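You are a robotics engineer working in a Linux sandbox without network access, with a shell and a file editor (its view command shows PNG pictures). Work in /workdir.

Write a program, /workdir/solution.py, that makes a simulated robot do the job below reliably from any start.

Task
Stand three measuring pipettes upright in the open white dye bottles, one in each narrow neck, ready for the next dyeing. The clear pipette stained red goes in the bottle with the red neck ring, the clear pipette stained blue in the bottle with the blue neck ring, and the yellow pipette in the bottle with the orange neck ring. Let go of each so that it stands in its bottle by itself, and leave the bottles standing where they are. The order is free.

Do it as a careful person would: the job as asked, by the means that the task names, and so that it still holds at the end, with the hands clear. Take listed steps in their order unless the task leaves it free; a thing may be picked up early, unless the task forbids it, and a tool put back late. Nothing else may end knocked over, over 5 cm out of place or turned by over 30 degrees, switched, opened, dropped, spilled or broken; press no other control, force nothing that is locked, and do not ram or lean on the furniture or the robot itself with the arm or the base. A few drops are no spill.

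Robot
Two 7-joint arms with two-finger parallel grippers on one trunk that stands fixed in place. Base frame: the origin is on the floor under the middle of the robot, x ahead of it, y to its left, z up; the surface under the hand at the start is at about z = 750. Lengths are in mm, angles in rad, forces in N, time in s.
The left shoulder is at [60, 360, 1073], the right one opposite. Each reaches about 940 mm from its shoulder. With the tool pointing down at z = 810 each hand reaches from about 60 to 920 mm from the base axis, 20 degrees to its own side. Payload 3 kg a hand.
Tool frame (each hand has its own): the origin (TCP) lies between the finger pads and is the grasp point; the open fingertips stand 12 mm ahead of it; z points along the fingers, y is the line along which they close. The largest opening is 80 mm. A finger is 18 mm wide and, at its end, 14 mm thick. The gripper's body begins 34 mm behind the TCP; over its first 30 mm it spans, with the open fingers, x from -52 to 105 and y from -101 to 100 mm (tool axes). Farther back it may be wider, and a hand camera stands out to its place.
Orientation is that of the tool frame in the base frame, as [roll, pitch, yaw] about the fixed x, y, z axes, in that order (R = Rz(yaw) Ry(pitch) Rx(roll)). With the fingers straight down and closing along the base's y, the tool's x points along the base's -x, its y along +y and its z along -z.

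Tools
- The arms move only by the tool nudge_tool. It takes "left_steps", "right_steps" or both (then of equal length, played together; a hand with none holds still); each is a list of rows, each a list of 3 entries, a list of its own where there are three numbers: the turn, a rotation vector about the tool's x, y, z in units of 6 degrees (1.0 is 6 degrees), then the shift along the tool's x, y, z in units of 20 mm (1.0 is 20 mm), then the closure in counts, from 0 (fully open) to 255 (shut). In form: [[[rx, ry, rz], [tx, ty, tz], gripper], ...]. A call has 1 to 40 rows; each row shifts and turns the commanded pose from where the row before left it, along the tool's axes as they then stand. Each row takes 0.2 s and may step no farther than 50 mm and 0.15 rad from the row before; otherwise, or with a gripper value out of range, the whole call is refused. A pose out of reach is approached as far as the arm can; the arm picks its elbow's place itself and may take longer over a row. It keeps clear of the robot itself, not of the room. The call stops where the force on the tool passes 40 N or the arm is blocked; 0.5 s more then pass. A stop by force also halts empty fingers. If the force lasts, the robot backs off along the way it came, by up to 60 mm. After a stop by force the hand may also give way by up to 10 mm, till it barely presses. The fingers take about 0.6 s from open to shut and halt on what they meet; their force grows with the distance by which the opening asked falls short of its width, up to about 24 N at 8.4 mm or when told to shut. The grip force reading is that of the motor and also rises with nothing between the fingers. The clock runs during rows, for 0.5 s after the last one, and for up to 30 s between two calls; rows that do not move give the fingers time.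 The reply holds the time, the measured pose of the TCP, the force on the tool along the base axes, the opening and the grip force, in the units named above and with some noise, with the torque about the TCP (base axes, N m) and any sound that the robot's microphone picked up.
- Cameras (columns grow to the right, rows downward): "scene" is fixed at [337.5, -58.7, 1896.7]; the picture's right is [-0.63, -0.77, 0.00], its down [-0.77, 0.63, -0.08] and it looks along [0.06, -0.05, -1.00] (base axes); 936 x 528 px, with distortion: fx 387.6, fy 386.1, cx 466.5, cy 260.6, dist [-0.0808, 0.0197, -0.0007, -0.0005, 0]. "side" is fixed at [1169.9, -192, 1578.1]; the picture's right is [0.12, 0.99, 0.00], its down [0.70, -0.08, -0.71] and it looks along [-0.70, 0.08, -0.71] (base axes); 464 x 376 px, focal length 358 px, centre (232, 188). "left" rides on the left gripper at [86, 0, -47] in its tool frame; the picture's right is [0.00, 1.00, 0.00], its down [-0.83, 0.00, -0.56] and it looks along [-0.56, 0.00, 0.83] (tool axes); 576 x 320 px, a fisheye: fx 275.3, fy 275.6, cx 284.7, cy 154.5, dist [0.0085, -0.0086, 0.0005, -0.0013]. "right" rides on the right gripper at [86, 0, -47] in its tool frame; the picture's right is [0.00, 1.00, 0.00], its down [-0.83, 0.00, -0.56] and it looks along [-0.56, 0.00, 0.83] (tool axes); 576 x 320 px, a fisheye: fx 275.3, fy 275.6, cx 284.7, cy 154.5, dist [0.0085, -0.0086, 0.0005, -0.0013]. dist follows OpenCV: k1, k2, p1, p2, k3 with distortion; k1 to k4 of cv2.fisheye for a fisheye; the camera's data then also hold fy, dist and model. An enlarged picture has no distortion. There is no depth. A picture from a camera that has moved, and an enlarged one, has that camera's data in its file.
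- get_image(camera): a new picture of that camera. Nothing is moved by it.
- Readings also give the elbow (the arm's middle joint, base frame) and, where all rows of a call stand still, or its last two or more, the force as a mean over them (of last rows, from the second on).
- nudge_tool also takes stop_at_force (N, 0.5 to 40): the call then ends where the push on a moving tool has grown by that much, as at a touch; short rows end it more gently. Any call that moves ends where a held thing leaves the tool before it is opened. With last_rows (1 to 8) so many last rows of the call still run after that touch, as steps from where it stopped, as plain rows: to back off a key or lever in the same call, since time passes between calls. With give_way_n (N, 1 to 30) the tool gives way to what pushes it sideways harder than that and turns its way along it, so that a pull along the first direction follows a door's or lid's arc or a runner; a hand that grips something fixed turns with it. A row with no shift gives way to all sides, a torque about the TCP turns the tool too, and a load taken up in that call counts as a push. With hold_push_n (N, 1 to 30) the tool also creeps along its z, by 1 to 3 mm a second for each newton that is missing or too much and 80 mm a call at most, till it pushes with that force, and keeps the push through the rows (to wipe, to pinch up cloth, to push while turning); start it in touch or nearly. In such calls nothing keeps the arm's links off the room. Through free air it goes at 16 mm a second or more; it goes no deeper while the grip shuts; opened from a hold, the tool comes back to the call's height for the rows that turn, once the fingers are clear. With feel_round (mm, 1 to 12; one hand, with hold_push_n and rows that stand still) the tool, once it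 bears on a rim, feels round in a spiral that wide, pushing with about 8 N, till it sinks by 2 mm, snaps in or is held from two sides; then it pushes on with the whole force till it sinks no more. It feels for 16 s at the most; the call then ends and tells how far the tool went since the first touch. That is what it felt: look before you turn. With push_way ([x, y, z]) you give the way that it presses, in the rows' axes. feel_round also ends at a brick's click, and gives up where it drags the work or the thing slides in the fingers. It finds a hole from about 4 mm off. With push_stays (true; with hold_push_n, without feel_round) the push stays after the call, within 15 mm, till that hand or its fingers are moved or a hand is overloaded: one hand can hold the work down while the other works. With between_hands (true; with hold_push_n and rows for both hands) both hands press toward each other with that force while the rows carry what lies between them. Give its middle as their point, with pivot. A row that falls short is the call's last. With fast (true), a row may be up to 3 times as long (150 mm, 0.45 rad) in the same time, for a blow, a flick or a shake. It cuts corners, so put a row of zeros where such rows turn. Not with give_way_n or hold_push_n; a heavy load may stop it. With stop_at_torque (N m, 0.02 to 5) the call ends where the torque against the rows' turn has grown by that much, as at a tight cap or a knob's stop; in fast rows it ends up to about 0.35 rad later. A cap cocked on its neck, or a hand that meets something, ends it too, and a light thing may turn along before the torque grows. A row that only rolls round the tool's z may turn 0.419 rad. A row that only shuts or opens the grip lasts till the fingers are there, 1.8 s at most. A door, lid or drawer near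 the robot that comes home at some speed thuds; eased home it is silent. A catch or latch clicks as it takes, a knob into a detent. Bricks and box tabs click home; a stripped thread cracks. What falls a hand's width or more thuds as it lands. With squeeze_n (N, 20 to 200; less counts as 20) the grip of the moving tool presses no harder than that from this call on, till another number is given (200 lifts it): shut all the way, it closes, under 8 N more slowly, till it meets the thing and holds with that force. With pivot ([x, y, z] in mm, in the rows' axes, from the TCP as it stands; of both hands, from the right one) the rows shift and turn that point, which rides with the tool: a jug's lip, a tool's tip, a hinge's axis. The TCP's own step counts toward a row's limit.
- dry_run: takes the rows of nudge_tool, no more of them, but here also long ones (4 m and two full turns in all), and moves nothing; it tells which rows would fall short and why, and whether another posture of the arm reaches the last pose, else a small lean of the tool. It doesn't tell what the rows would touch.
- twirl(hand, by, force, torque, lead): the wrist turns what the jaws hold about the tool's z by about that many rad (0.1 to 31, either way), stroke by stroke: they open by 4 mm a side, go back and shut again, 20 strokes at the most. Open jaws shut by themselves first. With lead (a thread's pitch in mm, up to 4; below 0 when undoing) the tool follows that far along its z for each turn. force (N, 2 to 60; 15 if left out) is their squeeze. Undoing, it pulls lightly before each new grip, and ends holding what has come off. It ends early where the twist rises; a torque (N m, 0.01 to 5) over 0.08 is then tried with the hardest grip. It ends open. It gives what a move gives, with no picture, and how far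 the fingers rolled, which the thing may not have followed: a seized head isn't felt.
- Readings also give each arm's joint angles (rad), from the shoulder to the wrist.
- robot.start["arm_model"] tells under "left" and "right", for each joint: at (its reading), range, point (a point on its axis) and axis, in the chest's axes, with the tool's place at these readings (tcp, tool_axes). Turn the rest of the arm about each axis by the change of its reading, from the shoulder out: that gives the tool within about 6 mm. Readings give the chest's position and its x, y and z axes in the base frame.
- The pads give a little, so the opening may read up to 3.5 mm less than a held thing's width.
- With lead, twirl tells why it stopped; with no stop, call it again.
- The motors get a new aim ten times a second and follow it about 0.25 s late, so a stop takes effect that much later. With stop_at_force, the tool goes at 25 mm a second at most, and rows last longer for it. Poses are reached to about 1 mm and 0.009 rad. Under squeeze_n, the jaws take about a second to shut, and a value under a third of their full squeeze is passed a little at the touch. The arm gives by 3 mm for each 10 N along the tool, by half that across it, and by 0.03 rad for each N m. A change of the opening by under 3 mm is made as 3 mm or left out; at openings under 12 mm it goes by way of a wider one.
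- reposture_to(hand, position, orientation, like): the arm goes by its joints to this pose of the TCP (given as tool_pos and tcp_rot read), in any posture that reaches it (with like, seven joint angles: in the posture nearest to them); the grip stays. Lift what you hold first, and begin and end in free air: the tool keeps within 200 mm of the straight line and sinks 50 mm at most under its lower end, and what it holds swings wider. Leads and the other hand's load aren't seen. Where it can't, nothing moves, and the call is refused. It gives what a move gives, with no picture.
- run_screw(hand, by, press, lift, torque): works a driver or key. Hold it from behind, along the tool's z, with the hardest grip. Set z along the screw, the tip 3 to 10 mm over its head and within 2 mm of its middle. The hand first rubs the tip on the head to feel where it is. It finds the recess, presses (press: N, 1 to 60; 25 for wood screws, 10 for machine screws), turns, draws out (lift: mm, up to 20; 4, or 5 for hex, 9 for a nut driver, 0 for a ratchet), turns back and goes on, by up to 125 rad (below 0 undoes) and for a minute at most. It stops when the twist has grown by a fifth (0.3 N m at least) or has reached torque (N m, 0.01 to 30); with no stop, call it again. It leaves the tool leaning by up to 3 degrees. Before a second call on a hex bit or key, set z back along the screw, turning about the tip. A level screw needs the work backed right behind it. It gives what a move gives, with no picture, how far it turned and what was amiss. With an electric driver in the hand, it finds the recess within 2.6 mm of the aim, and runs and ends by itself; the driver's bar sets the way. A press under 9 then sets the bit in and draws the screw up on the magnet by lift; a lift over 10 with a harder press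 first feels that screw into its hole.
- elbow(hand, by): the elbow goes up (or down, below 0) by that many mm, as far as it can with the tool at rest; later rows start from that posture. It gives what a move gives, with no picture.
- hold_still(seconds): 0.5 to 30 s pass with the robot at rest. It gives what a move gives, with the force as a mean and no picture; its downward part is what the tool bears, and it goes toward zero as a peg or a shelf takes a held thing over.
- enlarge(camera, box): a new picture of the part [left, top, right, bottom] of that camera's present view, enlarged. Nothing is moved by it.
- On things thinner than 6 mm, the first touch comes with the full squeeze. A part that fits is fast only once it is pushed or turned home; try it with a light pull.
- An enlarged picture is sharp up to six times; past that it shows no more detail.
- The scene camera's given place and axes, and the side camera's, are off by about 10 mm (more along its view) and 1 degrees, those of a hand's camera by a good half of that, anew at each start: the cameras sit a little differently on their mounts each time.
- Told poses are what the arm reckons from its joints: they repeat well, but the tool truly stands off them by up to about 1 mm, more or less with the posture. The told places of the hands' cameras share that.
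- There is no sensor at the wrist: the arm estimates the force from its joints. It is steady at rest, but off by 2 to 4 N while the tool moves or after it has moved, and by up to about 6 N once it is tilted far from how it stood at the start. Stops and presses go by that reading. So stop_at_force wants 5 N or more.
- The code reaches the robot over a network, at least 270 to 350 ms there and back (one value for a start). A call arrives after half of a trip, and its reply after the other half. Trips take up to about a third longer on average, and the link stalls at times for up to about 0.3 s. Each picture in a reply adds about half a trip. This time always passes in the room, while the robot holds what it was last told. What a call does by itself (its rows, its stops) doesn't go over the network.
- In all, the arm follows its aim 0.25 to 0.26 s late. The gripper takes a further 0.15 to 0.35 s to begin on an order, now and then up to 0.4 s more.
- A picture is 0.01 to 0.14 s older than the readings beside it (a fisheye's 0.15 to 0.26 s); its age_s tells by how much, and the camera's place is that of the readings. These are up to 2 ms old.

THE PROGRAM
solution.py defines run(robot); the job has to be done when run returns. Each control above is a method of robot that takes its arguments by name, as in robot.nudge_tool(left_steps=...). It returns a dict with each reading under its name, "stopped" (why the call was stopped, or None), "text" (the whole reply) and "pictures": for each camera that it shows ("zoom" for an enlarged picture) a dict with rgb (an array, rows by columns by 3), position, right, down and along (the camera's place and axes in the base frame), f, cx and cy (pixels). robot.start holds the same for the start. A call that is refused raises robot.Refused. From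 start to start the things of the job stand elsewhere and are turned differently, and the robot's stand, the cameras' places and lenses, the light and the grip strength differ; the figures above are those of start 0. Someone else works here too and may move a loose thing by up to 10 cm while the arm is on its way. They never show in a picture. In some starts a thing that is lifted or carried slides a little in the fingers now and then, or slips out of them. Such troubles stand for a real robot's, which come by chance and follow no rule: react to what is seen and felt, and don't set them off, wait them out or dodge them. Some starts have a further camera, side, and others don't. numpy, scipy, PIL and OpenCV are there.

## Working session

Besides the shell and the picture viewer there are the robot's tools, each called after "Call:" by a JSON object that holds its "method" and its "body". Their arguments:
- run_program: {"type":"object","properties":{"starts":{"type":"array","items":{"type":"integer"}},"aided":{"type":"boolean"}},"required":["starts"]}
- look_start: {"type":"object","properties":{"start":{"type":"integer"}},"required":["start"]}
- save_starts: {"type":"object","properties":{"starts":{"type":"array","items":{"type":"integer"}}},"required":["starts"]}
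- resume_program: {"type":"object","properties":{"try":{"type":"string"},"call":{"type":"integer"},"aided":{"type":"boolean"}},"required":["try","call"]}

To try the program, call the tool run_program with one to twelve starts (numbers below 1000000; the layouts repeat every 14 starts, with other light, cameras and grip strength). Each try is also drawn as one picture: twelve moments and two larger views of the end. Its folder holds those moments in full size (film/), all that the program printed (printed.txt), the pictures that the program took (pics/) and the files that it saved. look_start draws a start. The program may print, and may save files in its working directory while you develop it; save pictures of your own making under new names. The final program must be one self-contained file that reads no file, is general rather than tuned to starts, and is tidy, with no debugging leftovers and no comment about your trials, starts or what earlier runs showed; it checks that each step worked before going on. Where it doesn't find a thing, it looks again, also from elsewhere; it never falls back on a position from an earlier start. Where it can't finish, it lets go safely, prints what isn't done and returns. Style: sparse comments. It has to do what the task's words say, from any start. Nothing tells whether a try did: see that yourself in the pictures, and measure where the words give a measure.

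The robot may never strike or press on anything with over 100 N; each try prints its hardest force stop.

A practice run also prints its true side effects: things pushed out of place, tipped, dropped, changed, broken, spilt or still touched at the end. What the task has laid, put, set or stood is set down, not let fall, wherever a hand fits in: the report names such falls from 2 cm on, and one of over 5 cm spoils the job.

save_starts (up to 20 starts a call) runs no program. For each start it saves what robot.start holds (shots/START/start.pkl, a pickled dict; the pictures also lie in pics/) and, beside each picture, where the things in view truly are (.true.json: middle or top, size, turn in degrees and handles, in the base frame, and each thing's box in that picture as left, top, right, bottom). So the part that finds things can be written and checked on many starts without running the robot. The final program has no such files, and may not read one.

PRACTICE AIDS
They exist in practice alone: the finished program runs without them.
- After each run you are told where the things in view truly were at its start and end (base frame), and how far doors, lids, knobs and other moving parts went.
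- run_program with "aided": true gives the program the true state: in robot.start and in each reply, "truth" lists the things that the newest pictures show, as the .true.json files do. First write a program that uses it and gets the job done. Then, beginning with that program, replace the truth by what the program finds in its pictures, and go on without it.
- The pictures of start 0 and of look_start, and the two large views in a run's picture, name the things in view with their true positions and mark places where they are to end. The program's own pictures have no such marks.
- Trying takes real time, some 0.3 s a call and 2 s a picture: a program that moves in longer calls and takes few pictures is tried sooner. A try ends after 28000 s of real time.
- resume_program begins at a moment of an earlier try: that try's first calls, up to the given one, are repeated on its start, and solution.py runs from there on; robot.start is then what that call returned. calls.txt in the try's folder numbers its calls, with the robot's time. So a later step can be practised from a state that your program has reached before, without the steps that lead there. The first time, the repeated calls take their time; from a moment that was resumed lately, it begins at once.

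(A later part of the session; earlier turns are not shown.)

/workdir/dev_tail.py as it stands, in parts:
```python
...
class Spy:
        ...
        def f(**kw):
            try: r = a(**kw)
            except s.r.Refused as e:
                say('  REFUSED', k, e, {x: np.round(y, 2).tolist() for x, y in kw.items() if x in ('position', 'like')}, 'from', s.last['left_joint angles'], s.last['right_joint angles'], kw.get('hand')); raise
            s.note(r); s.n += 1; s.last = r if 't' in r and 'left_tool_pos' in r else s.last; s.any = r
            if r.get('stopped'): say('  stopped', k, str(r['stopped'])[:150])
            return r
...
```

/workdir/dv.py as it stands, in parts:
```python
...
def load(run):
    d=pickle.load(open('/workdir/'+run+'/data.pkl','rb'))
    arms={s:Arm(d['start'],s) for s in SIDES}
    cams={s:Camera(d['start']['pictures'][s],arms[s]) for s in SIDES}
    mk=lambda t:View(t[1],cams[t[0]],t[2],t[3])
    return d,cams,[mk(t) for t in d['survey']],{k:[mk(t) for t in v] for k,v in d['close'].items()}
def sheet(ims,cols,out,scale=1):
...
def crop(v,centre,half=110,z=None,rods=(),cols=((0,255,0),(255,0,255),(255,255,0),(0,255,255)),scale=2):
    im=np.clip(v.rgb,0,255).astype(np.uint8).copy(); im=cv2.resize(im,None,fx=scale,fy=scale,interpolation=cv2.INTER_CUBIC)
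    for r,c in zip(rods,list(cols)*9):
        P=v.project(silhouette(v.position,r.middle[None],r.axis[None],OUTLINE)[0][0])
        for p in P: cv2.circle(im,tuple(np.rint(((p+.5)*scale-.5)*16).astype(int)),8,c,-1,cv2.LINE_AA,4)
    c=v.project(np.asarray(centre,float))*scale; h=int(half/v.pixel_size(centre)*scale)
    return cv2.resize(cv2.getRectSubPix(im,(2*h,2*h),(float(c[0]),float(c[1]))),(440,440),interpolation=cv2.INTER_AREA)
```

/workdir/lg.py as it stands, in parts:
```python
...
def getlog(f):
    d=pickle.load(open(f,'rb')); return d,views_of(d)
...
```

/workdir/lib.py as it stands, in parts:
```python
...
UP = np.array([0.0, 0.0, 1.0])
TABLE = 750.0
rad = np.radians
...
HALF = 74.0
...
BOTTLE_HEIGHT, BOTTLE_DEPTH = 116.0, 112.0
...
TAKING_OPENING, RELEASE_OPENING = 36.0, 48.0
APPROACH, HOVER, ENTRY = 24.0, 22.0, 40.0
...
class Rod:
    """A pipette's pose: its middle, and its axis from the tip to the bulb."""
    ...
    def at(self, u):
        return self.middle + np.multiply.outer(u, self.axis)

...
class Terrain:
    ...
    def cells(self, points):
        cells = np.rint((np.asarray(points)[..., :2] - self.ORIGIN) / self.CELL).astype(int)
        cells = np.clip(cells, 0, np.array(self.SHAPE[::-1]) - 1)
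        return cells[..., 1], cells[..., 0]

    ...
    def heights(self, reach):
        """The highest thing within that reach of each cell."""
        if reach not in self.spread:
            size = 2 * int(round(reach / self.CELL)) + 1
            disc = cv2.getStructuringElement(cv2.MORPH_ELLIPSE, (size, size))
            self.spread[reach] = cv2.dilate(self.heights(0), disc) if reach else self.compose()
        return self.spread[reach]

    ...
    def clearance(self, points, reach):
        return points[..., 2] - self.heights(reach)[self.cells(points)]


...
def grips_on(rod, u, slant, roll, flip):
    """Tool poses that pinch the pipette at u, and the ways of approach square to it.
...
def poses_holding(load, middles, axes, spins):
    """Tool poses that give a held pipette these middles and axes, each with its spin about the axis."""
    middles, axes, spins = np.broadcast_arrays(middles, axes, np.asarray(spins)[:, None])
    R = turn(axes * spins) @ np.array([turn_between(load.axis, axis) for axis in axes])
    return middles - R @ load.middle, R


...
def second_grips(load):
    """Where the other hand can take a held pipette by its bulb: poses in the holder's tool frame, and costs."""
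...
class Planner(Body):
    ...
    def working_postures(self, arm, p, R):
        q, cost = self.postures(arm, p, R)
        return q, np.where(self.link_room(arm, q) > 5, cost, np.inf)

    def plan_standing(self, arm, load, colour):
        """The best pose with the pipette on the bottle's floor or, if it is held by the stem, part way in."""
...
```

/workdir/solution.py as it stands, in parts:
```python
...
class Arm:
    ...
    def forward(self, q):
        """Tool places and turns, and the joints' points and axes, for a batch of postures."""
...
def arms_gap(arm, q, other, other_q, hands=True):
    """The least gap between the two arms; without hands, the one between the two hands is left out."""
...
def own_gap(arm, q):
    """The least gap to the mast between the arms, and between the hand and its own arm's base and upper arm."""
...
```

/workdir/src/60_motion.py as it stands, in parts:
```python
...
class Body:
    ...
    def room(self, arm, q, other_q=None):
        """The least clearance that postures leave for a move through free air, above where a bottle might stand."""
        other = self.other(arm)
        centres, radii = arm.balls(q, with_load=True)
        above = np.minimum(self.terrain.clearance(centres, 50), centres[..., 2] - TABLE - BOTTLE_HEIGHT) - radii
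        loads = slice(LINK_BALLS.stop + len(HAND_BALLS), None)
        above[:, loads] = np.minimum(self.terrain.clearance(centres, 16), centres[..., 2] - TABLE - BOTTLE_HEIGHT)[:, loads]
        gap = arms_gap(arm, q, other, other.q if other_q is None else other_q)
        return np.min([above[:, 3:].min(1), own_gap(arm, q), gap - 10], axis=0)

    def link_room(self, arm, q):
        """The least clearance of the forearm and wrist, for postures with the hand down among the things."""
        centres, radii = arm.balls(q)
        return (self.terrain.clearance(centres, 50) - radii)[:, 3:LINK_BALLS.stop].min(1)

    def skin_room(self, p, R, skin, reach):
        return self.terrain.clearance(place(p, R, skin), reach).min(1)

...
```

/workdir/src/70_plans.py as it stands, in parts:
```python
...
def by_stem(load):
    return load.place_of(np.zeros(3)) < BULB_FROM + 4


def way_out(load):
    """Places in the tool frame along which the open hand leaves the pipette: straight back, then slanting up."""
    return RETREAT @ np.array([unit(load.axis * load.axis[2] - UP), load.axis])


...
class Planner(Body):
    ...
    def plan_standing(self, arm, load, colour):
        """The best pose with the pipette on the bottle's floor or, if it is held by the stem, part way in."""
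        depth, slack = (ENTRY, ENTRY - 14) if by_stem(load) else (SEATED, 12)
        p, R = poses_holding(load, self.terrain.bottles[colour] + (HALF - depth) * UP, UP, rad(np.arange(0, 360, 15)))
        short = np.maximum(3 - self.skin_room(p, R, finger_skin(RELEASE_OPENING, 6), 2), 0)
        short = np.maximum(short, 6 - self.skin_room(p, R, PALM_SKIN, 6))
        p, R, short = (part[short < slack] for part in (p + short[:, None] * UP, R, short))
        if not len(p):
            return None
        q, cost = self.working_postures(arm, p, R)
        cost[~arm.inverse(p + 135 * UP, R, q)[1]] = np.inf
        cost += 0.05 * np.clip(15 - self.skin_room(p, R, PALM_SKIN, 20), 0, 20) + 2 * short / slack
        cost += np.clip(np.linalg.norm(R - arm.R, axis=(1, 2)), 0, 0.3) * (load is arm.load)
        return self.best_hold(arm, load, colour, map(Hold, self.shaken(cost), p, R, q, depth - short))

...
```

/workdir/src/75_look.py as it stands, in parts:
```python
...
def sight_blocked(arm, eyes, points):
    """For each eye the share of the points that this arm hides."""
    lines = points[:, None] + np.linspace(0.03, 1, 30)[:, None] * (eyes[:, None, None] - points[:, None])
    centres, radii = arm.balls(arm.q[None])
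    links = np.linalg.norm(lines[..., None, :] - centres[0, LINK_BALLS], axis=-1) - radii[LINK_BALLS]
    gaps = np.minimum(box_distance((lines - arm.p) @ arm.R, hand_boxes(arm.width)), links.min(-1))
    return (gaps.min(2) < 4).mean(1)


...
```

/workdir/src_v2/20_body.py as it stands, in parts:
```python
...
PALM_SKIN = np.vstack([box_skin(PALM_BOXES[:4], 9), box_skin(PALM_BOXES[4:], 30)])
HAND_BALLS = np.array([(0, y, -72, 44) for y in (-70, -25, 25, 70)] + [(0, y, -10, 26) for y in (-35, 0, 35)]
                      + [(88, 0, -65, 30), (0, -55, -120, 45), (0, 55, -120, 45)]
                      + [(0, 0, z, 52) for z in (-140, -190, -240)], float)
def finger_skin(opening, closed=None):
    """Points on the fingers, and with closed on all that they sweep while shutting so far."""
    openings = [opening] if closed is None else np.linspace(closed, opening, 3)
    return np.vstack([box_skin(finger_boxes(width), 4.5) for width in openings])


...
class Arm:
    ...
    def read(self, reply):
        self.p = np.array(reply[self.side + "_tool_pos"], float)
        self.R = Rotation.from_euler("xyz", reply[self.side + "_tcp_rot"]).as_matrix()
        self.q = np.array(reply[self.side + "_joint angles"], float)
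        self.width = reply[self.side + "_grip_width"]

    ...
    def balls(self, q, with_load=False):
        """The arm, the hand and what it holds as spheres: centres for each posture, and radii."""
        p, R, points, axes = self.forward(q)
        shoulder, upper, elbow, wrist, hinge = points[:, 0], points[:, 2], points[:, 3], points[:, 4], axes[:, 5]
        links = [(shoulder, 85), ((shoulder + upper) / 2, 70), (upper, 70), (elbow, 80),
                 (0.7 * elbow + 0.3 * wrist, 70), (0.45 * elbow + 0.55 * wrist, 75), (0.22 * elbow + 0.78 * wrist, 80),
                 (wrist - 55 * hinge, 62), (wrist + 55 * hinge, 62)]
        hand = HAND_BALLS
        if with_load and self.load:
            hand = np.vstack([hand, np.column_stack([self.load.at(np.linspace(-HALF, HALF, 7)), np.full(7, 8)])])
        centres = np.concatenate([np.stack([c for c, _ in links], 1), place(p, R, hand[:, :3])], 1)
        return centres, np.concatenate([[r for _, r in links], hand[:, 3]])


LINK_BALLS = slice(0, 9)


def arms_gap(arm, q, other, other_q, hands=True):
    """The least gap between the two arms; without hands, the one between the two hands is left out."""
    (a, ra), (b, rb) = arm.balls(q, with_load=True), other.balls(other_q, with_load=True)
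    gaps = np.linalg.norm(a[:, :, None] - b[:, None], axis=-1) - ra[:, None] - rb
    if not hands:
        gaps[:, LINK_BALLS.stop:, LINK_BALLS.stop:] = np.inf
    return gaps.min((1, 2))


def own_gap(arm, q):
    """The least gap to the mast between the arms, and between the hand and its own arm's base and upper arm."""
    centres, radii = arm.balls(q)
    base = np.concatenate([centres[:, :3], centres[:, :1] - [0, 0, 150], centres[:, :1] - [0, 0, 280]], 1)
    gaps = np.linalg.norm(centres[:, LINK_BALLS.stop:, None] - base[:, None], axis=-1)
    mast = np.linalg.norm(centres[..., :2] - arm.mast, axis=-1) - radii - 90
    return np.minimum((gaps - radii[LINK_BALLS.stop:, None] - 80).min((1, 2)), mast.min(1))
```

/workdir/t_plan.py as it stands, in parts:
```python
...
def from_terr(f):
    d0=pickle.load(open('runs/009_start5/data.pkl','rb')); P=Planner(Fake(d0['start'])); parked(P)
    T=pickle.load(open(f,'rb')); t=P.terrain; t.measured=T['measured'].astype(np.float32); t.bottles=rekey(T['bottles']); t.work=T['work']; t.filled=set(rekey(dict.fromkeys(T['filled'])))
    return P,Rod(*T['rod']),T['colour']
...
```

View /workdir/v/a.png

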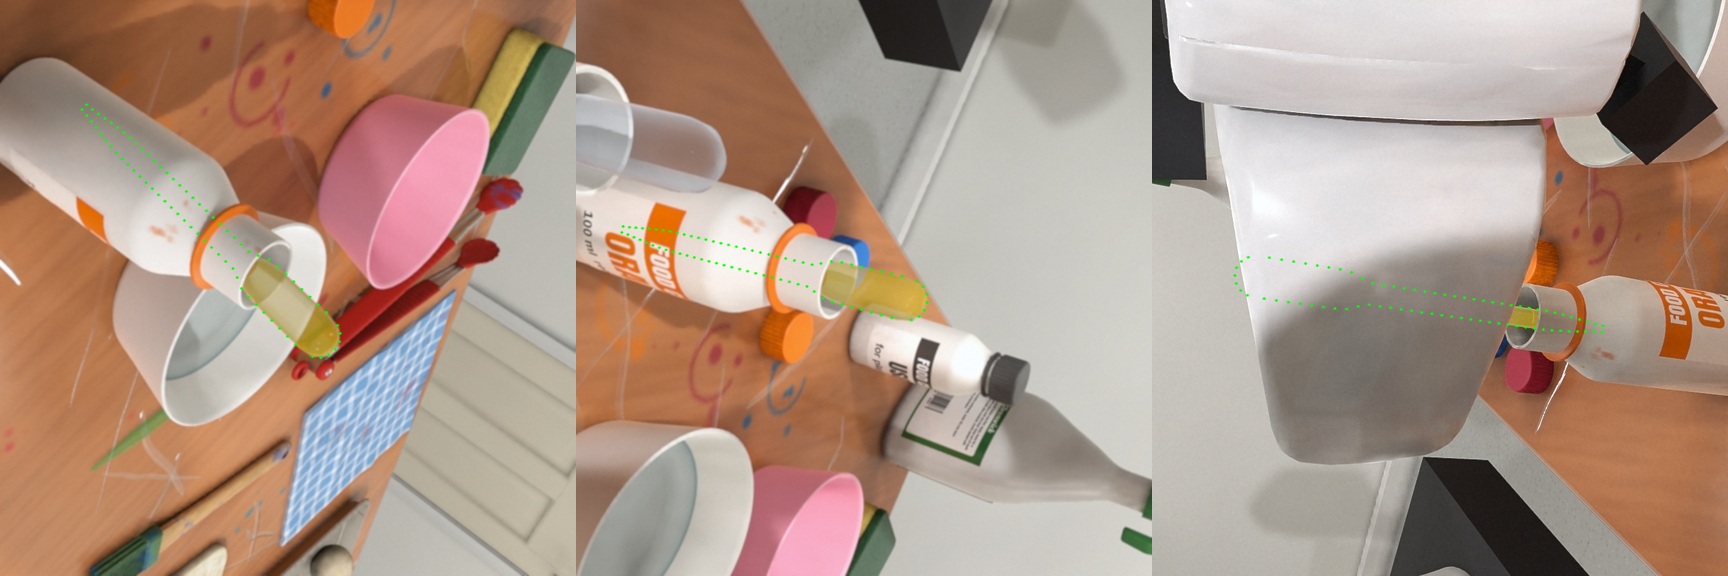

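```bash
cd /workdir; cat t_plan.py; head -5 runs/020_start103/calls.txt; sed -n '68,80p' runs/020_start103/calls.txt | cut -c1-250; sed -n '35,41p' runs/020_start101/calls.txt | cut -c1-250; python - <<'E'
import pickle
s=pickle.load(open('shots/0/start.pkl','rb'))
print(s['arm_model']['left']['range'])
E
```

```text
from dv import *
import time
class Fake:
    def __init__(s,start): s.start=start
def parked(P):
    for arm in P.arms.values():
        spot=arm.shoulder+[330,180*np.sign(arm.shoulder[1]),170]; q,_=P.postures(arm,spot[None],np.diag([-1.,1,-1])[None]); arm.q=q[0]; arm.p=spot; arm.R=np.diag([-1.,1,-1]); arm.load=None
def rekey(B): return {('yellow' if k=='orange' else k):v for k,v in B.items()}
def setup(run):
    d=pickle.load(open(run+'/data.pkl','rb'))
    P=Planner(Fake(d['start'])); parked(P)
    B,out=pickle.load(open(run+'/terr.pkl','rb')); P.terrain.bottles=rekey(B)
    P.terrain.work=[o[0] for o in out.values()]
    return P,out
def describe(P,r,c,lay=False):
    t=time.time()
    try:
        arm,g,q=P.plan_grip(r,c)
        s='%s u=%d a=%.0f flip=%d roll=%d open=%d cost %.2f off %.1f'%(arm.side,g.kind[0],np.degrees(g.kind[1]),g.kind[2],np.degrees(np.arcsin(g.R[2,1])),g.opening,g.cost,np.linalg.norm(g.p-r.at(g.kind[0])))
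        t=time.time()-t; aloft=by_stem(g.load) and c not in WET
        pl=(P.plan_offer if aloft else P.plan_standing)(arm,g.load,c)
        if pl:
            s+=' | %s %.2f z=%s'%('offer %s'%pl.p.round() if aloft else 'stand d=%.0f'%pl.depth,pl.cost,pl.R[:,2])
            if by_stem(g.load):
                tk=P.plan_taking(arm,g.load,pl,P.taking_grips(arm,g.load,c,pl.depth)); s+=' | take %.2f z=%s'%(tk.cost,tk.R[:,2])
        else: s+=' NO STANDING'
        if lay:
            arm.load=g.load; p,R,_=P.plan_laying(arm,c); l=g.load.from_tool(p,R); arm.load=None
            s+='\n      lay %s %s -> '%(l.middle.round(),l.axis)+describe(P,Rod(np.append(l.middle[:2],754.7),heading(np.arctan2(l.axis[1],l.axis[0]),rad(1.9))),c)
    except Setback as e:
        s=str(e); t=0
        for a in P.arms.values(): a.load=None
    return '%4.1fs '%t+s
def one(run):
    cv2.setNumThreads(1)
    P,out=setup(run); L=[]
    for n,(m,a,H) in out.items():
        c=n.split('-')[0].split()[0]
        r=Rod(m,a); P.terrain.measured=H.copy(); P.terrain.filled={'yellow':set(),'red':{'yellow'},'blue':{'yellow','red'}}[c]; P.terrain.leave_out(r)
        L.append('%s %s %s'%(run[-7:],n[:4],describe(P,r,c)))
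    return '\n'.join(L)
def from_terr(f):
    d0=pickle.load(open('runs/009_start5/data.pkl','rb')); P=Planner(Fake(d0['start'])); parked(P)
    T=pickle.load(open(f,'rb')); t=P.terrain; t.measured=T['measured'].astype(np.float32); t.bottles=rekey(T['bottles']); t.work=T['work']; t.filled=set(rekey(dict.fromkeys(T['filled'])))
    return P,Rod(*T['rod']),T['colour']
def two(f):
    cv2.setNumThreads(1)
    P,r,c=from_terr(f); return '%s %s %s'%(f[5:],c,describe(P,r,c,LAY))
LAY='lay' in sys.argv
if __name__=='__main__':
    import multiprocessing as mp
    F=[a for a in sys.argv[1:] if a!='lay']
    with mp.Pool(2) as p:
        for s in (p.imap(two,F) if F else p.imap(one,RUNS)): print(s,flush=True)
1 2.1 s reposture_to
2 3.9 s reposture_to
3 4.2 s enlarge
4 5.9 s reposture_to
5 6.3 s enlarge
68 192.3 s nudge_tool
69 194.1 s nudge_tool
70 196.0 s nudge_tool
71 197.3 s nudge_tool
72 201.5 s reposture_to
73 205.4 s reposture_to
74 205.7 s enlarge
75 208.3 s reposture_to
76 208.7 s enlarge
77 214.4 s reposture_to
78 214.7 s enlarge
79 220.3 s reposture_to
80 220.6 s enlarge
35 119.0 s reposture_to
36 124.5 s nudge_tool
37 127.6 s reposture_to
38 131.2 s reposture_to
39 134.9 s reposture_to
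40 135.2 s enlarge
41 138.8 s reposture_to
[[-2.86234, 2.86234], [-1.72788, 1.72788], [-2.86234, 2.86234], [0.10472, 3.03687], [-2.86234, 2.86234], [-0.57596, 3.12414], [-3.64774, 2.07694]]
```

```bash
cd /workdir; cat src/*.py > solution.py; cat >> solution.py <<'E'

def run(robot):
    np.set_printoptions(precision=2, suppress=True, linewidth=200)
    import pickle
    st = dict(robot.start)
    d = pickle.load(open('/workdir/shots/5/start.pkl', 'rb')) if 'arm_model' not in st else st
    print('model' , 'arm_model' in st)
    for k in ('arm_model', 'chest position', 'chest axes'): st.setdefault(k, d[k])
    arm = Arm(st, 'left'); print(arm.q, arm.p)
    goal = np.array([-0.51, -0.56, 0.01, 2.18, 0.0, 1.53, -0.5])
    path = arm.forward(np.linspace(arm.q, goal, 9))[0]; print(path, path - np.linspace(path[0], path[-1], 9))
    start = arm.q
    for share in (1, 0.75, 0.5, 1, 0.75, 1, 0.9, 1):
        q = start + share * (goal - start); p, R = arm.forward(q)[:2]
        try:
            r = robot.reposture_to(hand='left', position=p[0].tolist(), like=q.tolist(), orientation=Rotation.from_matrix(R[0]).as_euler('xyz').tolist())
            print(share, 'ok', q, r['left_joint angles'], r['t'])
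        except robot.Refused as e: print(share, 'refused', e)
E
```

```text
(no output)
```

Call:
{"method": "resume_program", "body": {"try": "020_start103", "call": 71}}

```text
start 103: the program ran to its end; ended at 203 s after 8 calls; force stops 0; side effects: none; picture: runs/021_start103/film.png
truly, at the start (base frame, mm): red-stained pipette middle [707.0, -48.0, 801.0], turned 154.0 degrees; dye bottle middle [390.0, 50.0, 808.0], turned 90.0 degrees; blue-stained pipette middle [822.0, -235.0, 800.0], turned 93.0 degrees; dye bottle middle [340.0, -100.0, 808.0], turned 90.0 degrees; yellow pipette middle [315.0, 48.0, 755.0], turned -92.0 degrees; dye bottle middle [370.0, 170.0, 808.0], turned 90.0 degrees; orange-dotted dough ball middle [555.0, -230.0, 774.0], turned 90.0 degrees; split dough ball middle [621.0, -169.0, 774.0], turned 90.0 degrees; blue-patched dough ball middle [622.0, -301.0, 775.0], turned 90.0 degrees; orange-flecked dough ball middle [575.0, -318.0, 774.0], turned 90.0 degrees; plastic bowl middle [510.0, -360.0, 780.0], turned 90.0 degrees; orange and pink dough ball middle [721.0, -130.0, 775.0], turned 90.0 degrees; all-blue dough ball middle [774.0, -232.0, 775.0], turned 90.0 degrees; blue-striped dough ball middle [726.0, -340.0, 775.0], turned 90.0 degrees; speckled dough ball middle [770.0, -286.0, 775.0], turned 90.0 degrees; dented dough ball middle [580.0, -429.0, 776.0], turned 90.0 degrees
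truly, at the end (base frame, mm): red-stained pipette middle [707.0, -48.0, 801.0], turned 154.0 degrees; dye bottle middle [390.0, 50.0, 808.0], turned 90.0 degrees; blue-stained pipette middle [822.0, -235.0, 800.0], turned 93.0 degrees; dye bottle middle [340.0, -100.0, 808.0], turned 90.0 degrees; yellow pipette middle [371.0, 176.0, 827.0], turned -119.0 degrees; dye bottle middle [370.0, 170.0, 808.0], turned 90.0 degrees; yellow pipette bulb middle [367.0, 164.0, 880.0], slid to -0.0 (shut 0.0, open 6.0); lid middle [320.0, 450.0, 861.0], turned 84.0 degrees; lid middle [300.0, 310.0, 758.0], turned 90.0 degrees; plastic bowl middle [475.0, 405.0, 777.0], turned 90.0 degrees; dye bottle middle [320.0, 450.0, 808.0], turned 84.0 degrees; plastic bowl middle [485.0, 250.0, 777.0], turned 90.0 degrees; lid middle [360.0, 340.0, 758.0], turned 90.0 degrees; lid middle [300.0, 370.0, 758.0], turned 90.0 degrees; spray bottle middle [340.0, 600.0, 885.0], turned 150.0 degrees; green pipette middle [587.0, 268.0, 755.0], turned 101.0 degrees
truly, parts that move: spray bottle trigger turns from 0 (shut) to 20 (open) degrees: -0 at the start, -0 to -0 on the way, -0 at the end; yellow pipette bulb slides from 0 (shut) to 6 (open) mm: -0 at the start, -0 to 6 on the way, -0 at the end
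model True
[ 0.33  0.56  0.23  1.77 -0.01  2.35 -3.03] [ 377.3  170.  1001.2]
[[ 377.5   169.93 1001.61]
 [ 403.09  209.92 1024.31]
 [ 423.87  253.77 1048.63]
 [ 438.71  300.86 1074.99]
 [ 446.46  350.25 1103.65]
 [ 446.1   400.63 1134.71]
 [ 436.82  450.36 1168.04]
 [ 418.21  497.51 1203.37]
 [ 390.3   539.98 1240.2 ]] [[  0.     0.     0.  ]
 [ 23.98  -6.27  -7.13]
 [ 43.16  -8.67 -12.63]
 [ 56.4   -7.84 -16.1 ]
 [ 62.56  -4.71 -17.26]
 [ 60.59  -0.58 -16.03]
 [ 49.71   2.89 -12.51]
 [ 29.5    3.79  -7.01]
 [  0.     0.     0.  ]]
1 refused it found no way there; nothing moved
0.75 refused it found no way there; nothing moved
0.5 ok [-0.09  0.    0.12  1.97 -0.    1.94 -1.77] [-0.04, 0.005, 0.066, 1.972, -0.002, 1.943, -1.763] 200.7
1 refused it found no way there; nothing moved
0.75 refused it found no way there; nothing moved
1 refused it found no way there; nothing moved
0.9 refused it found no way there; nothing moved
1 refused it found no way there; nothing moved
```

```bash
cd /workdir; cat src/*.py > solution.py; cat >> solution.py <<'E'

def run(robot):
    np.set_printoptions(precision=2, suppress=True, linewidth=200)
    st = dict(robot.start)
    arm = Arm(st, 'left'); oth = Arm(st, 'right'); print(oth.p, st['right_elbow'], st['left_elbow'])
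    goal = np.array([-0.51, -0.56, 0.01, 2.18, 0.0, 1.53, -0.5])
    Q = np.linspace(arm.q, goal, 9)
    print(arms_gap(arm, Q, oth, oth.q[None]), own_gap(arm, Q))
    def tr(name, a, q, like=True, dp=0):
        p, R = a.forward(q)[:2]
        try:
            r = robot.reposture_to(hand=a.side, position=(p[0] + dp).tolist(), orientation=Rotation.from_matrix(R[0]).as_euler('xyz').tolist(), **({'like': list(map(float, q))} if like else {}))
            print(name, 'ok', q, r[a.side + '_joint angles'], r['t']); return True
        except robot.Refused as e: print(name, 'refused')
    for i in range(1, 9): tr(i, arm, Q[i])
    tr('nolike', arm, goal, False)
    tr('right away', oth, np.array([0.3, -0.3, 0.0, 2.2, 0, 1.3, -1.0]))
    tr('again', arm, goal)
    r = robot.get_image(camera='scene')
E
```

```text
(no output)
```

Call:
{"method": "resume_program", "body": {"try": "020_start103", "call": 71}}

```text
start 103: the program ran to its end; ended at 214 s after 12 calls; force stops 0; side effects: none; picture: runs/022_start103/film.png
truly, at the start (base frame, mm): red-stained pipette middle [707.0, -48.0, 801.0], turned 154.0 degrees; dye bottle middle [390.0, 50.0, 808.0], turned 90.0 degrees; blue-stained pipette middle [822.0, -235.0, 800.0], turned 93.0 degrees; dye bottle middle [340.0, -100.0, 808.0], turned 90.0 degrees; yellow pipette middle [315.0, 48.0, 755.0], turned -92.0 degrees; dye bottle middle [370.0, 170.0, 808.0], turned 90.0 degrees; orange-dotted dough ball middle [555.0, -230.0, 774.0], turned 90.0 degrees; split dough ball middle [621.0, -169.0, 774.0], turned 90.0 degrees; blue-patched dough ball middle [622.0, -301.0, 775.0], turned 90.0 degrees; orange-flecked dough ball middle [575.0, -318.0, 774.0], turned 90.0 degrees;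 plastic bowl middle [510.0, -360.0, 780.0], turned 90.0 degrees; orange and pink dough ball middle [721.0, -130.0, 775.0], turned 90.0 degrees; all-blue dough ball middle [774.0, -232.0, 775.0], turned 90.0 degrees; blue-striped dough ball middle [726.0, -340.0, 775.0], turned 90.0 degrees; speckled dough ball middle [770.0, -286.0, 775.0], turned 90.0 degrees; dented dough ball middle [580.0, -429.0, 776.0], turned 90.0 degrees
truly, at the end (base frame, mm): red-stained pipette middle [707.0, -48.0, 801.0], turned 154.0 degrees; dye bottle middle [390.0, 50.0, 808.0], turned 90.0 degrees; blue-stained pipette middle [822.0, -235.0, 800.0], turned 93.0 degrees; dye bottle middle [340.0, -100.0, 808.0], turned 90.0 degrees; yellow pipette middle [371.0, 176.0, 827.0], turned -119.0 degrees; dye bottle middle [370.0, 170.0, 808.0], turned 90.0 degrees; spray bottle trigger middle [372.0, 582.0, 975.0], turned to -0.0 degrees (shut 0.0, open 20.0); orange-dotted dough ball middle [555.0, -230.0, 774.0], turned 90.0 degrees; orange-flecked dough ball middle [575.0, -318.0, 774.0], turned 90.0 degrees; plastic bowl middle [510.0, -360.0, 780.0], turned 90.0 degrees; lid middle [320.0, 450.0, 861.0], turned 84.0 degrees; split dough ball middle [621.0, -169.0, 774.0], turned 90.0 degrees; blue-patched dough ball middle [622.0, -301.0, 775.0], turned 90.0 degrees; spray bottle middle [340.0, 600.0, 885.0], turned 150.0 degrees; scrap of dried leaf middle [358.0, -268.0, 752.0], turned 90.0 degrees; dented dough ball middle [580.0, -429.0, 776.0], turned 90.0 degrees
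truly, parts that move: yellow pipette bulb slides from 0 (shut) to 6 (open) mm: -0 at the start, -0 to -0 on the way, -0 at the end; spray bottle trigger turns from 0 (shut) to 20 (open) degrees: -0 at the start, -0 to -0 on the way, -0 at the end
[ 226.8  157.5 1033.4] [67.9, -301.0, 1394.0] [278.9, 266.9, 1297.0]
[50.63 50.63 50.63 50.63 50.63 50.63 50.63 50.63 50.63] [227.49 227.49 227.49 227.49 227.49 217.38 187.99 155.35 120.08]
1 ok [ 0.22  0.42  0.2   1.82 -0.    2.25 -2.72] [0.244, 0.421, 0.175, 1.82, 0.0, 2.25, -2.719] 198.8
2 ok [ 0.12  0.28  0.17  1.87 -0.    2.15 -2.4 ] [0.12, 0.284, 0.168, 1.871, -0.003, 2.15, -2.403] 200.3
3 ok [ 0.01  0.14  0.15  1.92 -0.    2.04 -2.08] [0.077, 0.145, 0.08, 1.92, 0.0, 2.046, -2.089] 201.7
4 ok [-0.09  0.    0.12  1.97 -0.    1.94 -1.77] [0.019, 0.002, 0.005, 1.976, 0.0, 1.941, -1.765] 203.2
5 ok [-0.2  -0.14  0.09  2.03 -0.    1.84 -1.45] [-0.19, -0.138, 0.086, 2.025, -0.002, 1.838, -1.45] 204.7
6 refused
7 refused
8 refused
nolike ok [-0.51 -0.56  0.01  2.18  0.    1.53 -0.5 ] [0.058, -0.62, -0.394, 2.171, -0.227, 1.564, -0.264] 208.3
right away ok [ 0.3 -0.3  0.   2.2  0.   1.3 -1. ] [0.302, -0.298, -0.003, 2.197, 0.003, 1.3, -0.997] 211.8
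again ok [-0.51 -0.56  0.01  2.18  0.    1.53 -0.5 ] [-0.504, -0.56, 0.005, 2.18, -0.002, 1.529, -0.501] 213.7
```

```bash
cd /workdir; export OMP_NUM_THREADS=1 OPENBLAS_NUM_THREADS=1; grep -n "LINK_BALLS\|\[:, 3:\|:3\]" src/*.py; python - <<'E'
p='src/20_body.py'; s=open(p).read()
a=s.index("        shoulder, upper, elbow, wrist, hinge ="); b=s.index("        hand = HAND_BALLS")
s=s[:a]+'''        shoulder, upper, elbow, wrist = (points[:, i] for i in (0, 2, 3, 4))
        links = [(shoulder - 280 * UP, 90), (shoulder - 150 * UP, 85), (shoulder - 65 * axes[:, 1], 85),
                 (shoulder + 65 * axes[:, 1], 85), ((shoulder + upper) / 2, 70), (upper, 70), (elbow, 80),
                 (0.7 * elbow + 0.3 * wrist, 70), (0.45 * elbow + 0.55 * wrist, 75), (0.22 * elbow + 0.78 * wrist, 80),
                 (wrist - 55 * axes[:, 5], 62), (wrist + 55 * axes[:, 5], 62)]
'''+s[b:]
s=s.replace("LINK_BALLS = slice(0, 9)\n","# Where in the list of an arm's spheres the forearm, the hand and the load begin.\nFOREARM, HAND, LOAD = 6, 12, 12 + len(HAND_BALLS)\n")
s=s.replace("gaps[:, LINK_BALLS.stop:, LINK_BALLS.stop:]","gaps[:, HAND:, HAND:]")
a=s.index("    base = np.concatenate([centres[:, :3]")
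s=s[:a]+'''    gaps = np.linalg.norm(centres[:, HAND:, None] - centres[:, None, :FOREARM], axis=-1)
    mast = np.linalg.norm(centres[..., :2] - arm.mast, axis=-1) - radii - 90
    return np.minimum((gaps - radii[HAND:, None] - radii[:FOREARM]).min((1, 2)), mast.min(1))
'''
open(p,'w').write(s)
p='src/60_motion.py'; s=open(p).read()
s=s.replace('''        loads = slice(LINK_BALLS.stop + len(HAND_BALLS), None)
        above[:, loads] = np.minimum(self.terrain.clearance(centres, 16), centres[..., 2] - TABLE - BOTTLE_HEIGHT)[:, loads]
''','''        above[:, LOAD:] = np.minimum(self.terrain.clearance(centres, 16), over_bottles)[:, LOAD:]
''')
s=s.replace('''        above = np.minimum(self.terrain.clearance(centres, 50), centres[..., 2] - TABLE - BOTTLE_HEIGHT) - radii
''','''        over_bottles = centres[..., 2] - TABLE - BOTTLE_HEIGHT
        above = np.minimum(self.terrain.clearance(centres, 50), over_bottles) - radii
''')
s=s.replace("above[:, 3:].min(1)","above[:, FOREARM:].min(1)").replace("[:, 3:LINK_BALLS.stop]","[:, FOREARM:HAND]")
open(p,'w').write(s)
p='src/75_look.py'; s=open(p).read()
s=s.replace("centres[0, LINK_BALLS], axis=-1) - radii[LINK_BALLS]","centres[0, :HAND], axis=-1) - radii[:HAND]")
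open(p,'w').write(s)
E
cat > t_y.py <<'E'
from t_plan import *
P,r,c=from_terr('runs/020_start102/'+sorted(f for f in os.listdir('runs/020_start102') if f.startswith('terr'))[2])
L,Rr=P.arms['left'],P.arms['right']
oq=np.array([[1.22,-0.073,0.157,2.384,-1.19,0.707,-2.772]])
Q=np.linspace([0.33,0.56,0.23,1.77,-0.01,2.35,-3.03],[-0.51,-0.56,0.01,2.18,0.0,1.53,-0.5],9)
print(arms_gap(L,Q,Rr,oq))
print(arms_gap(Rr,np.linspace([0.417,-0.016,-0.024,1.96,-0.265,1.36,-0.635],[1.34,0.54,-0.1,1.74,-0.47,1.19,-0.83],6),L,np.array([[-0.496,-0.565,-0.002,2.18,-0.002,1.527,-0.501]])))
print(arms_gap(L,np.linspace([1.086,0.812,-0.058,1.11,-0.213,2.093,1.593],[1.48,0.23,-0.03,2.16,-0.72,1.58,1.06],6),Rr,Rr.q[None]))
print(arms_gap(L,np.linspace([0.675,-0.04,0.335,1.885,0.159,1.506,-0.101],[1.31,0.06,0.01,2.06,-0.69,1.33,1.56],6),Rr,Rr.q[None]))
print(c,P.terrain.bottles)
for pitch in (20,14,11,8,5,0):
    ax=np.array([-np.cos(rad(pitch)),0,-np.sin(rad(pitch))]); load=Rod(8*ax+[0,0,3],ax)
    depth,slack=ENTRY,ENTRY-14
    p,R=poses_holding(load,P.terrain.bottles[c]+(HALF-depth)*UP,UP,rad(np.arange(0,360,15)))
    short=np.maximum(np.maximum(3-P.skin_room(p,R,finger_skin(RELEASE_OPENING,6),2),0),6-P.skin_room(p,R,PALM_SKIN,6))
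    q,cost=P.working_postures(Rr,p+short[:,None]*UP,R)
    pl=P.plan_standing(Rr,load,c)
    print(pitch,'short',short.round(),'\n   cost',cost.round(1),'\n  grips',len(second_grips(load)[2]),pl and (pl.cost,pl.depth))
E
python t_y.py
```

```text
src/20_body.py:147:        centres = np.concatenate([np.stack([c for c, _ in links], 1), place(p, R, hand[:, :3])], 1)
src/20_body.py:151:LINK_BALLS = slice(0, 9)
src/20_body.py:159:        gaps[:, LINK_BALLS.stop:, LINK_BALLS.stop:] = np.inf
src/20_body.py:166:    base = np.concatenate([centres[:, :3], centres[:, :1] - [0, 0, 150], centres[:, :1] - [0, 0, 280]], 1)
src/20_body.py:167:    gaps = np.linalg.norm(centres[:, LINK_BALLS.stop:, None] - base[:, None], axis=-1)
src/20_body.py:169:    return np.minimum((gaps - radii[LINK_BALLS.stop:, None] - 80).min((1, 2)), mast.min(1))
src/30_view.py:43:        self.position = self.told + self.told_axes @ self.camera.error[:3]
src/35_calib.py:73:            position = told + np.einsum("nij,nj->ni", told_axes, error[:, :3])
src/35_calib.py:74:            axes = told_axes @ turn(error[:, 3:])
src/40_find.py:78:            return rod.middle + x[:, :2] @ sides + x[:, 2:3] * rod.axis, unit(rod.axis + x[:, 3:] @ sides / 50)
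src/60_motion.py:51:        loads = slice(LINK_BALLS.stop + len(HAND_BALLS), None)
src/60_motion.py:54:        return np.min([above[:, 3:].min(1), own_gap(arm, q), gap - 10], axis=0)
src/60_motion.py:59:        return (self.terrain.clearance(centres, 50) - radii)[:, 3:LINK_BALLS.stop].min(1)
src/75_look.py:14:    links = np.linalg.norm(lines[..., None, :] - centres[0, LINK_BALLS], axis=-1) - radii[LINK_BALLS]
src/80_job.py:70:                points = np.vstack([points[:3], arm.held().at(np.array([-50, 35, 55, HALF]))])
[ 21.07  14.61   8.49   2.81  -2.29  -6.66 -10.17 -12.69 -14.1 ]
[436.12 394.94 303.62 204.8  101.76   3.02]
[135.27  79.75  32.11   6.92 -27.47 -25.68]
[161.74 131.39 110.97  98.84  85.02  62.48]
blue {'blue': array([390.34, -49.09, 866.69]), 'red': array([440.5 , 100.69, 867.19]), 'yellow': array([420.01, 221.26, 866.45])}
20 short [72. 72. 72. 72. 72.  0.  0.  0.  0.  0.  0.  0.  0.  0. 18. 22. 22. 22. 22. 18. 18. 48. 72. 72.] 
   cost [2.8 2.8 3.4 inf 2.3 1.4 1.  0.7 0.6 0.5 0.5 0.5 0.5 0.5 0.5 0.5 0.6 0.9 1.3 1.7 1.9 2.4 inf inf] 
  grips 4 (np.float64(2.3630205898977037), np.float64(40.0))
14 short [103. 103. 103. 103. 103.   0.   0.   0.   0.   0.   0.   0.   0.   0.  30.  37.  37.  37.  37.  30.  30.  88. 103. 103.] 
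   cost [inf 2.9 3.6 inf 2.4 1.5 1.  0.7 0.6 0.5 0.5 0.5 0.5 0.5 0.5 0.5 0.6 0.9 1.3 1.7 1.9 inf inf inf] 
  grips 6 (np.float64(1.8190436111785684), np.float64(40.0))
11 short [119. 119. 119. 119. 119.   0.   0.   0.   0.   0.   0.   0.   0.   0.  36.  44.  44.  44.  44.  36.  36. 104. 119. 119.] 
   cost [inf 3.  3.8 inf 2.5 1.5 1.  0.7 0.6 0.5 0.5 0.5 0.5 0.5 0.5 0.6 0.6 0.9 1.3 1.7 1.9 inf inf inf] 
  grips 6 (np.float64(1.7016201073789268), np.float64(40.0))
8 short [134. 134. 134. 134. 134.   0.   0.   0.   0.   0.   0.   0.   0.   0.  42.  51.  51.  51.  51.  42.  42. 119. 134. 134.] 
   cost [inf 3.  3.9 inf 2.6 1.5 1.  0.7 0.6 0.5 0.5 0.5 0.5 0.5 0.6 0.6 0.6 0.9 1.3 1.7 1.9 inf inf inf] 
  grips 18 None
5 short [150. 150. 150. 150. 150.   0.   0.   0.   0.   3.   1.   0.   0.   0.  49.  58.  58.  58.  58.  49.  49. 135. 150. 150.] 
   cost [inf 3.  4.  inf 2.6 1.5 1.  0.7 0.6 0.6 0.5 0.5 0.5 0.6 0.6 0.6 0.7 0.9 1.3 1.7 1.9 inf inf inf] 
  grips 18 None
0 short [175. 175. 175. 175. 175.   0.   0.   0.   4.   8.   8.   8.   0.   0.  58.  69.  69.  69.  69.  58.  58. 156. 175. 175.] 
   cost [inf 3.  4.1 inf 2.7 1.4 0.9 0.7 0.6 0.6 0.5 0.5 0.6 0.6 0.6 0.6 0.7 0.9 1.3 1.6 2.  inf inf 5.5] 
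  grips 28 (np.float64(2.934845605034003), np.float64(32.190229210688926))
```

```bash
cd /workdir; export OMP_NUM_THREADS=1 OPENBLAS_NUM_THREADS=1; python - <<'E'
p='src/70_plans.py'; s=open(p).read()
s=s.replace('''        short = np.maximum(short, 6 - self.skin_room(p, R, PALM_SKIN, 6))
''','''        for shift in way_out(load)[:None if by_stem(load) else 1]:
            short = np.maximum(short, 6 - self.skin_room(p + R @ shift, R, PALM_SKIN, 6))
''')
open(p,'w').write(s)
E
python t_y.py | grep grips; python t_plan.py runs/020_*/terr_*.pkl
```

```text
  grips 4 (np.float64(2.3630205898977037), np.float64(40.0))
  grips 6 (np.float64(1.8190436111785684), np.float64(40.0))
  grips 6 (np.float64(1.7298423500148474), np.float64(38.95170718566226))
  grips 18 (np.float64(1.9927741885128314), np.float64(35.643240430762376))
  grips 18 (np.float64(2.190005772170297), np.float64(32.61036598317264))
  grips 28 (np.float64(2.728212919818061), np.float64(28.190229210688926))
020_start100/terr_035.pkl yellow  1.8s left u=-28 a=120 flip=-1 roll=0 open=34 cost 1.76 off 12.0 | offer [459.  21. 990.] 1.61 z=[-0.64 -0.76  0.14] | take 1.04 z=[ 0.43 -0.03 -0.9 ]
020_start100/terr_089.pkl red  6.1s right u=-18 a=76 flip=1 roll=-10 open=24 cost 1.18 off 8.3 | stand d=40 1.35 z=[-0.84  0.49 -0.24] | take 0.77 z=[-0. -0. -1.]
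020_start100/terr_140.pkl blue  6.1s right u=-18 a=76 flip=1 roll=-11 open=34 cost 0.07 off 3.8 | stand d=34 2.40 z=[-0.69  0.69 -0.24] | take 1.04 z=[ 0.  0. -1.]
020_start100/terr_164.pkl blue  6.1s right u=-8 a=68 flip=1 roll=-23 open=34 cost 0.56 off 6.9 | stand d=40 2.19 z=[-0.46  0.8  -0.37] | take 1.58 z=[ 0. -0. -1.]
020_start101/terr_034.pkl yellow  2.4s right u=-38 a=120 flip=-1 roll=0 open=38 cost 2.30 off 12.1 | offer [457. -37. 996.] 1.41 z=[-0.48  0.82 -0.31] | take 0.89 z=[-0.54 -0.83 -0.15]
020_start101/terr_050.pkl yellow  2.4s right u=-38 a=120 flip=-1 roll=0 open=38 cost 2.31 off 12.1 | offer [457. -37. 996.] 1.41 z=[-0.48  0.82 -0.31] | take 0.89 z=[-0.54 -0.83 -0.15]
020_start101/terr_108.pkl red  7.6s right u=-18 a=76 flip=1 roll=-10 open=24 cost 1.58 off 9.4 | stand d=40 1.34 z=[-0.84  0.49 -0.24] | take 0.76 z=[ 0. -0. -1.]
020_start101/terr_159.pkl blue  7.5s right u=-28 a=76 flip=1 roll=-23 open=34 cost 0.67 off 0.0 | stand d=23 3.03 z=[-0.84  0.49 -0.24] | take 1.01 z=[-0.  0. -1.]
020_start102/terr_034.pkl yellow  0.7s left u=56 a=75 flip=1 roll=-3 open=38 cost 2.40 off 9.7 | stand d=110 0.78 z=[-0.93  0.25 -0.26]
020_start102/terr_086.pkl red  7.7s right u=-8 a=76 flip=1 roll=-10 open=24 cost 1.68 off 7.3 | stand d=40 1.34 z=[-0.84  0.49 -0.24] | take 0.76 z=[-0. -0. -1.]
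020_start102/terr_137.pkl blue  7.2s right u=-18 a=76 flip=1 roll=-11 open=34 cost 0.25 off 3.2 | stand d=34 2.45 z=[-0.69  0.69 -0.24] | take 1.10 z=[ 0. -0. -1.]
020_start102/terr_178.pkl blue  5.3s right u=2 a=76 flip=1 roll=0 open=34 cost 1.88 off 9.3 | stand d=40 1.40 z=[-0.69  0.69 -0.24] | take 0.87 z=[ 0.  0. -1.]
020_start103/terr_034.pkl yellow  0.9s left u=56 a=90 flip=1 roll=0 open=34 cost 0.82 off 6.0 | stand d=110 1.48 z=[-1.  0. -0.]
020_start103/terr_084.pkl red  7.3s right u=-18 a=76 flip=1 roll=0 open=34 cost 0.61 off 7.8 | stand d=40 1.42 z=[-0.84  0.49 -0.24] | take 0.87 z=[-0.  0. -1.]
020_start103/terr_136.pkl blue  8.8s right u=-8 a=90 flip=1 roll=0 open=34 cost 0.44 off 3.5 | stand d=30 2.53 z=[-0.87  0.5  -0.  ] | take 0.81 z=[ 0. -0. -1.]
020_start104/terr_035.pkl yellow  2.6s right u=56 a=75 flip=1 roll=-3 open=43 cost 3.51 off 9.9 | stand d=110 1.02 z=[-0.84  0.48 -0.26]
020_start104/terr_075.pkl red  8.2s right u=-8 a=68 flip=1 roll=-10 open=24 cost 1.87 off 10.3 | stand d=40 1.66 z=[-0.8   0.46 -0.37] | take 1.08 z=[ 0. -0. -1.]
020_start104/terr_125.pkl blue  5.7s right u=-18 a=76 flip=1 roll=-23 open=34 cost 0.70 off 4.7 | stand d=32 2.20 z=[-0.69  0.69 -0.24] | take 0.79 z=[ 0. -0. -1.]
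020_start105/terr_034.pkl yellow  1.5s left u=56 a=75 flip=-1 roll=0 open=34 cost 1.40 off 7.5 | stand d=110 0.30 z=[-0.93 -0.25 -0.26]
020_start105/terr_083.pkl red  6.1s right u=-8 a=76 flip=1 roll=-11 open=24 cost 1.32 off 5.3 | stand d=40 1.37 z=[-0.84  0.49 -0.24] | take 0.79 z=[-0.  0. -1.]
020_start105/terr_133.pkl blue  6.6s right u=-28 a=76 flip=1 roll=-23 open=34 cost 0.54 off 0.0 | stand d=23 2.96 z=[-0.84  0.49 -0.24] | take 1.00 z=[ 0. -0. -1.]
020_start106/terr_035.pkl yellow 35.1s right u=-38 a=68 flip=1 roll=0 open=34 cost 1.25 off 11.4 | offer [447. -37. 997.] 1.04 z=[ 0.24  0.21 -0.95] | take 0.76 z=[-0.62 -0.53 -0.58]
020_start106/terr_093.pkl red  9.0s right u=-18 a=76 flip=1 roll=0 open=34 cost 0.44 off 3.2 | stand d=40 1.55 z=[-0.84  0.49 -0.24] | take 0.97 z=[-0. -0. -1.]
020_start106/terr_143.pkl blue  7.9s right u=-18 a=76 flip=1 roll=0 open=34 cost 0.00 off 0.0 | stand d=35 2.55 z=[-0.69  0.69 -0.24] | take 1.35 z=[-0.  0. -1.]
020_start107/terr_035.pkl yellow  0.7s left u=56 a=75 flip=1 roll=0 open=38 cost 2.47 off 7.8 | stand d=110 0.76 z=[-0.93  0.25 -0.26]
020_start107/terr_099.pkl red  7.6s right u=-28 a=76 flip=1 roll=0 open=34 cost 0.00 off 3.3 | stand d=31 2.11 z=[-0.94  0.25 -0.24] | take 0.87 z=[ 0. -0. -1.]
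020_start107/terr_151.pkl blue  9.4s right u=-18 a=76 flip=1 roll=0 open=34 cost 0.00 off 0.0 | stand d=34 2.75 z=[-0.69  0.69 -0.24] | take 1.35 z=[-0.  0. -1.]
```

```bash
cd /workdir; export OMP_NUM_THREADS=1 OPENBLAS_NUM_THREADS=1; cat > t_z.py <<'E'
from t_plan import *
from lg import getlog
import json
balls={}
for f in glob.glob('shots/0/pics/*.true.json'):
    for t in json.load(open(f)):
        if 'ball' in t['name']: balls[t['name']]=t
print([(n[:14],np.array(t['centre'])+[50,150,0],t['size']) for n,t in balls.items() if np.linalg.norm(np.array(t['centre'][:2])+[50,150]-[872,-190])<110])
ims=[]
for f,lf,(u,sl,roll,op,stop) in (('runs/020_start100/terr_140.pkl','runs/020_start100/log_140_rods.pkl',(-8,76,-24,34,[866,-193.7,812.4])),('runs/020_start100/terr_164.pkl','runs/020_start100/log_164_rods.pkl',(-8,76,-24,34,[869,-193.1,807.1]))):
    P,r,c=from_terr(f)
    for sg in (1,-1):
        p,R,inw=grips_on(r,[u],[rad(sl)],[sg*rad(24)],[1])
        if R[0][2,1]<0: break
    sk=finger_skin(op)@R[0].T+stop
    H=P.terrain.heights(0); rows,cols=P.terrain.cells([r.middle-80,r.middle+80])
    im=cv2.applyColorMap(np.clip((H[rows[0]:rows[1],cols[0]:cols[1]]-750)*4.5,0,255).astype(np.uint8),cv2.COLORMAP_TURBO)[...,::-1]
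    im=cv2.resize(im,None,fx=6,fy=6,interpolation=cv2.INTER_NEAREST).copy()
    px=lambda q:tuple(int(v) for v in ((q[:2]-P.terrain.ORIGIN)/2-[cols[0],rows[0]])*6+3)
    for q in sk[sk[:,2]<803]: cv2.circle(im,px(q),1,(255,255,255),-1)
    for n,t in balls.items(): cv2.circle(im,px(np.array(t['centre'])+[50,150,0]),int(t['size'][0]/2*3),(0,0,0),1)
    for uu in range(-74,75,4): cv2.circle(im,px(r.at(uu)),1,(255,0,255),-1)
    print('lowest',sk[:,2].min(),'clear',[P.terrain.clearance(sk,k).min() for k in (2,6)], 'true',min((np.linalg.norm(sk-np.array(t['centre'])-[50,150,0],axis=1).min()-t['size'][0]/2,n) for n,t in balls.items()))
    d,V=getlog(lf); v=V[0]; pic=crop(v,r.middle,80)
    ims+=[im,pic]
sheet(ims,4,'v/a.png')
E
python t_z.py
```

```text
Traceback (most recent call last):
  File "/workdir/t_z.py", line 7, in <module>
    if 'ball' in t['name']: balls[t['name']]=t
                 ~^^^^^^^^
TypeError: string indices must be integers, not 'str'
```

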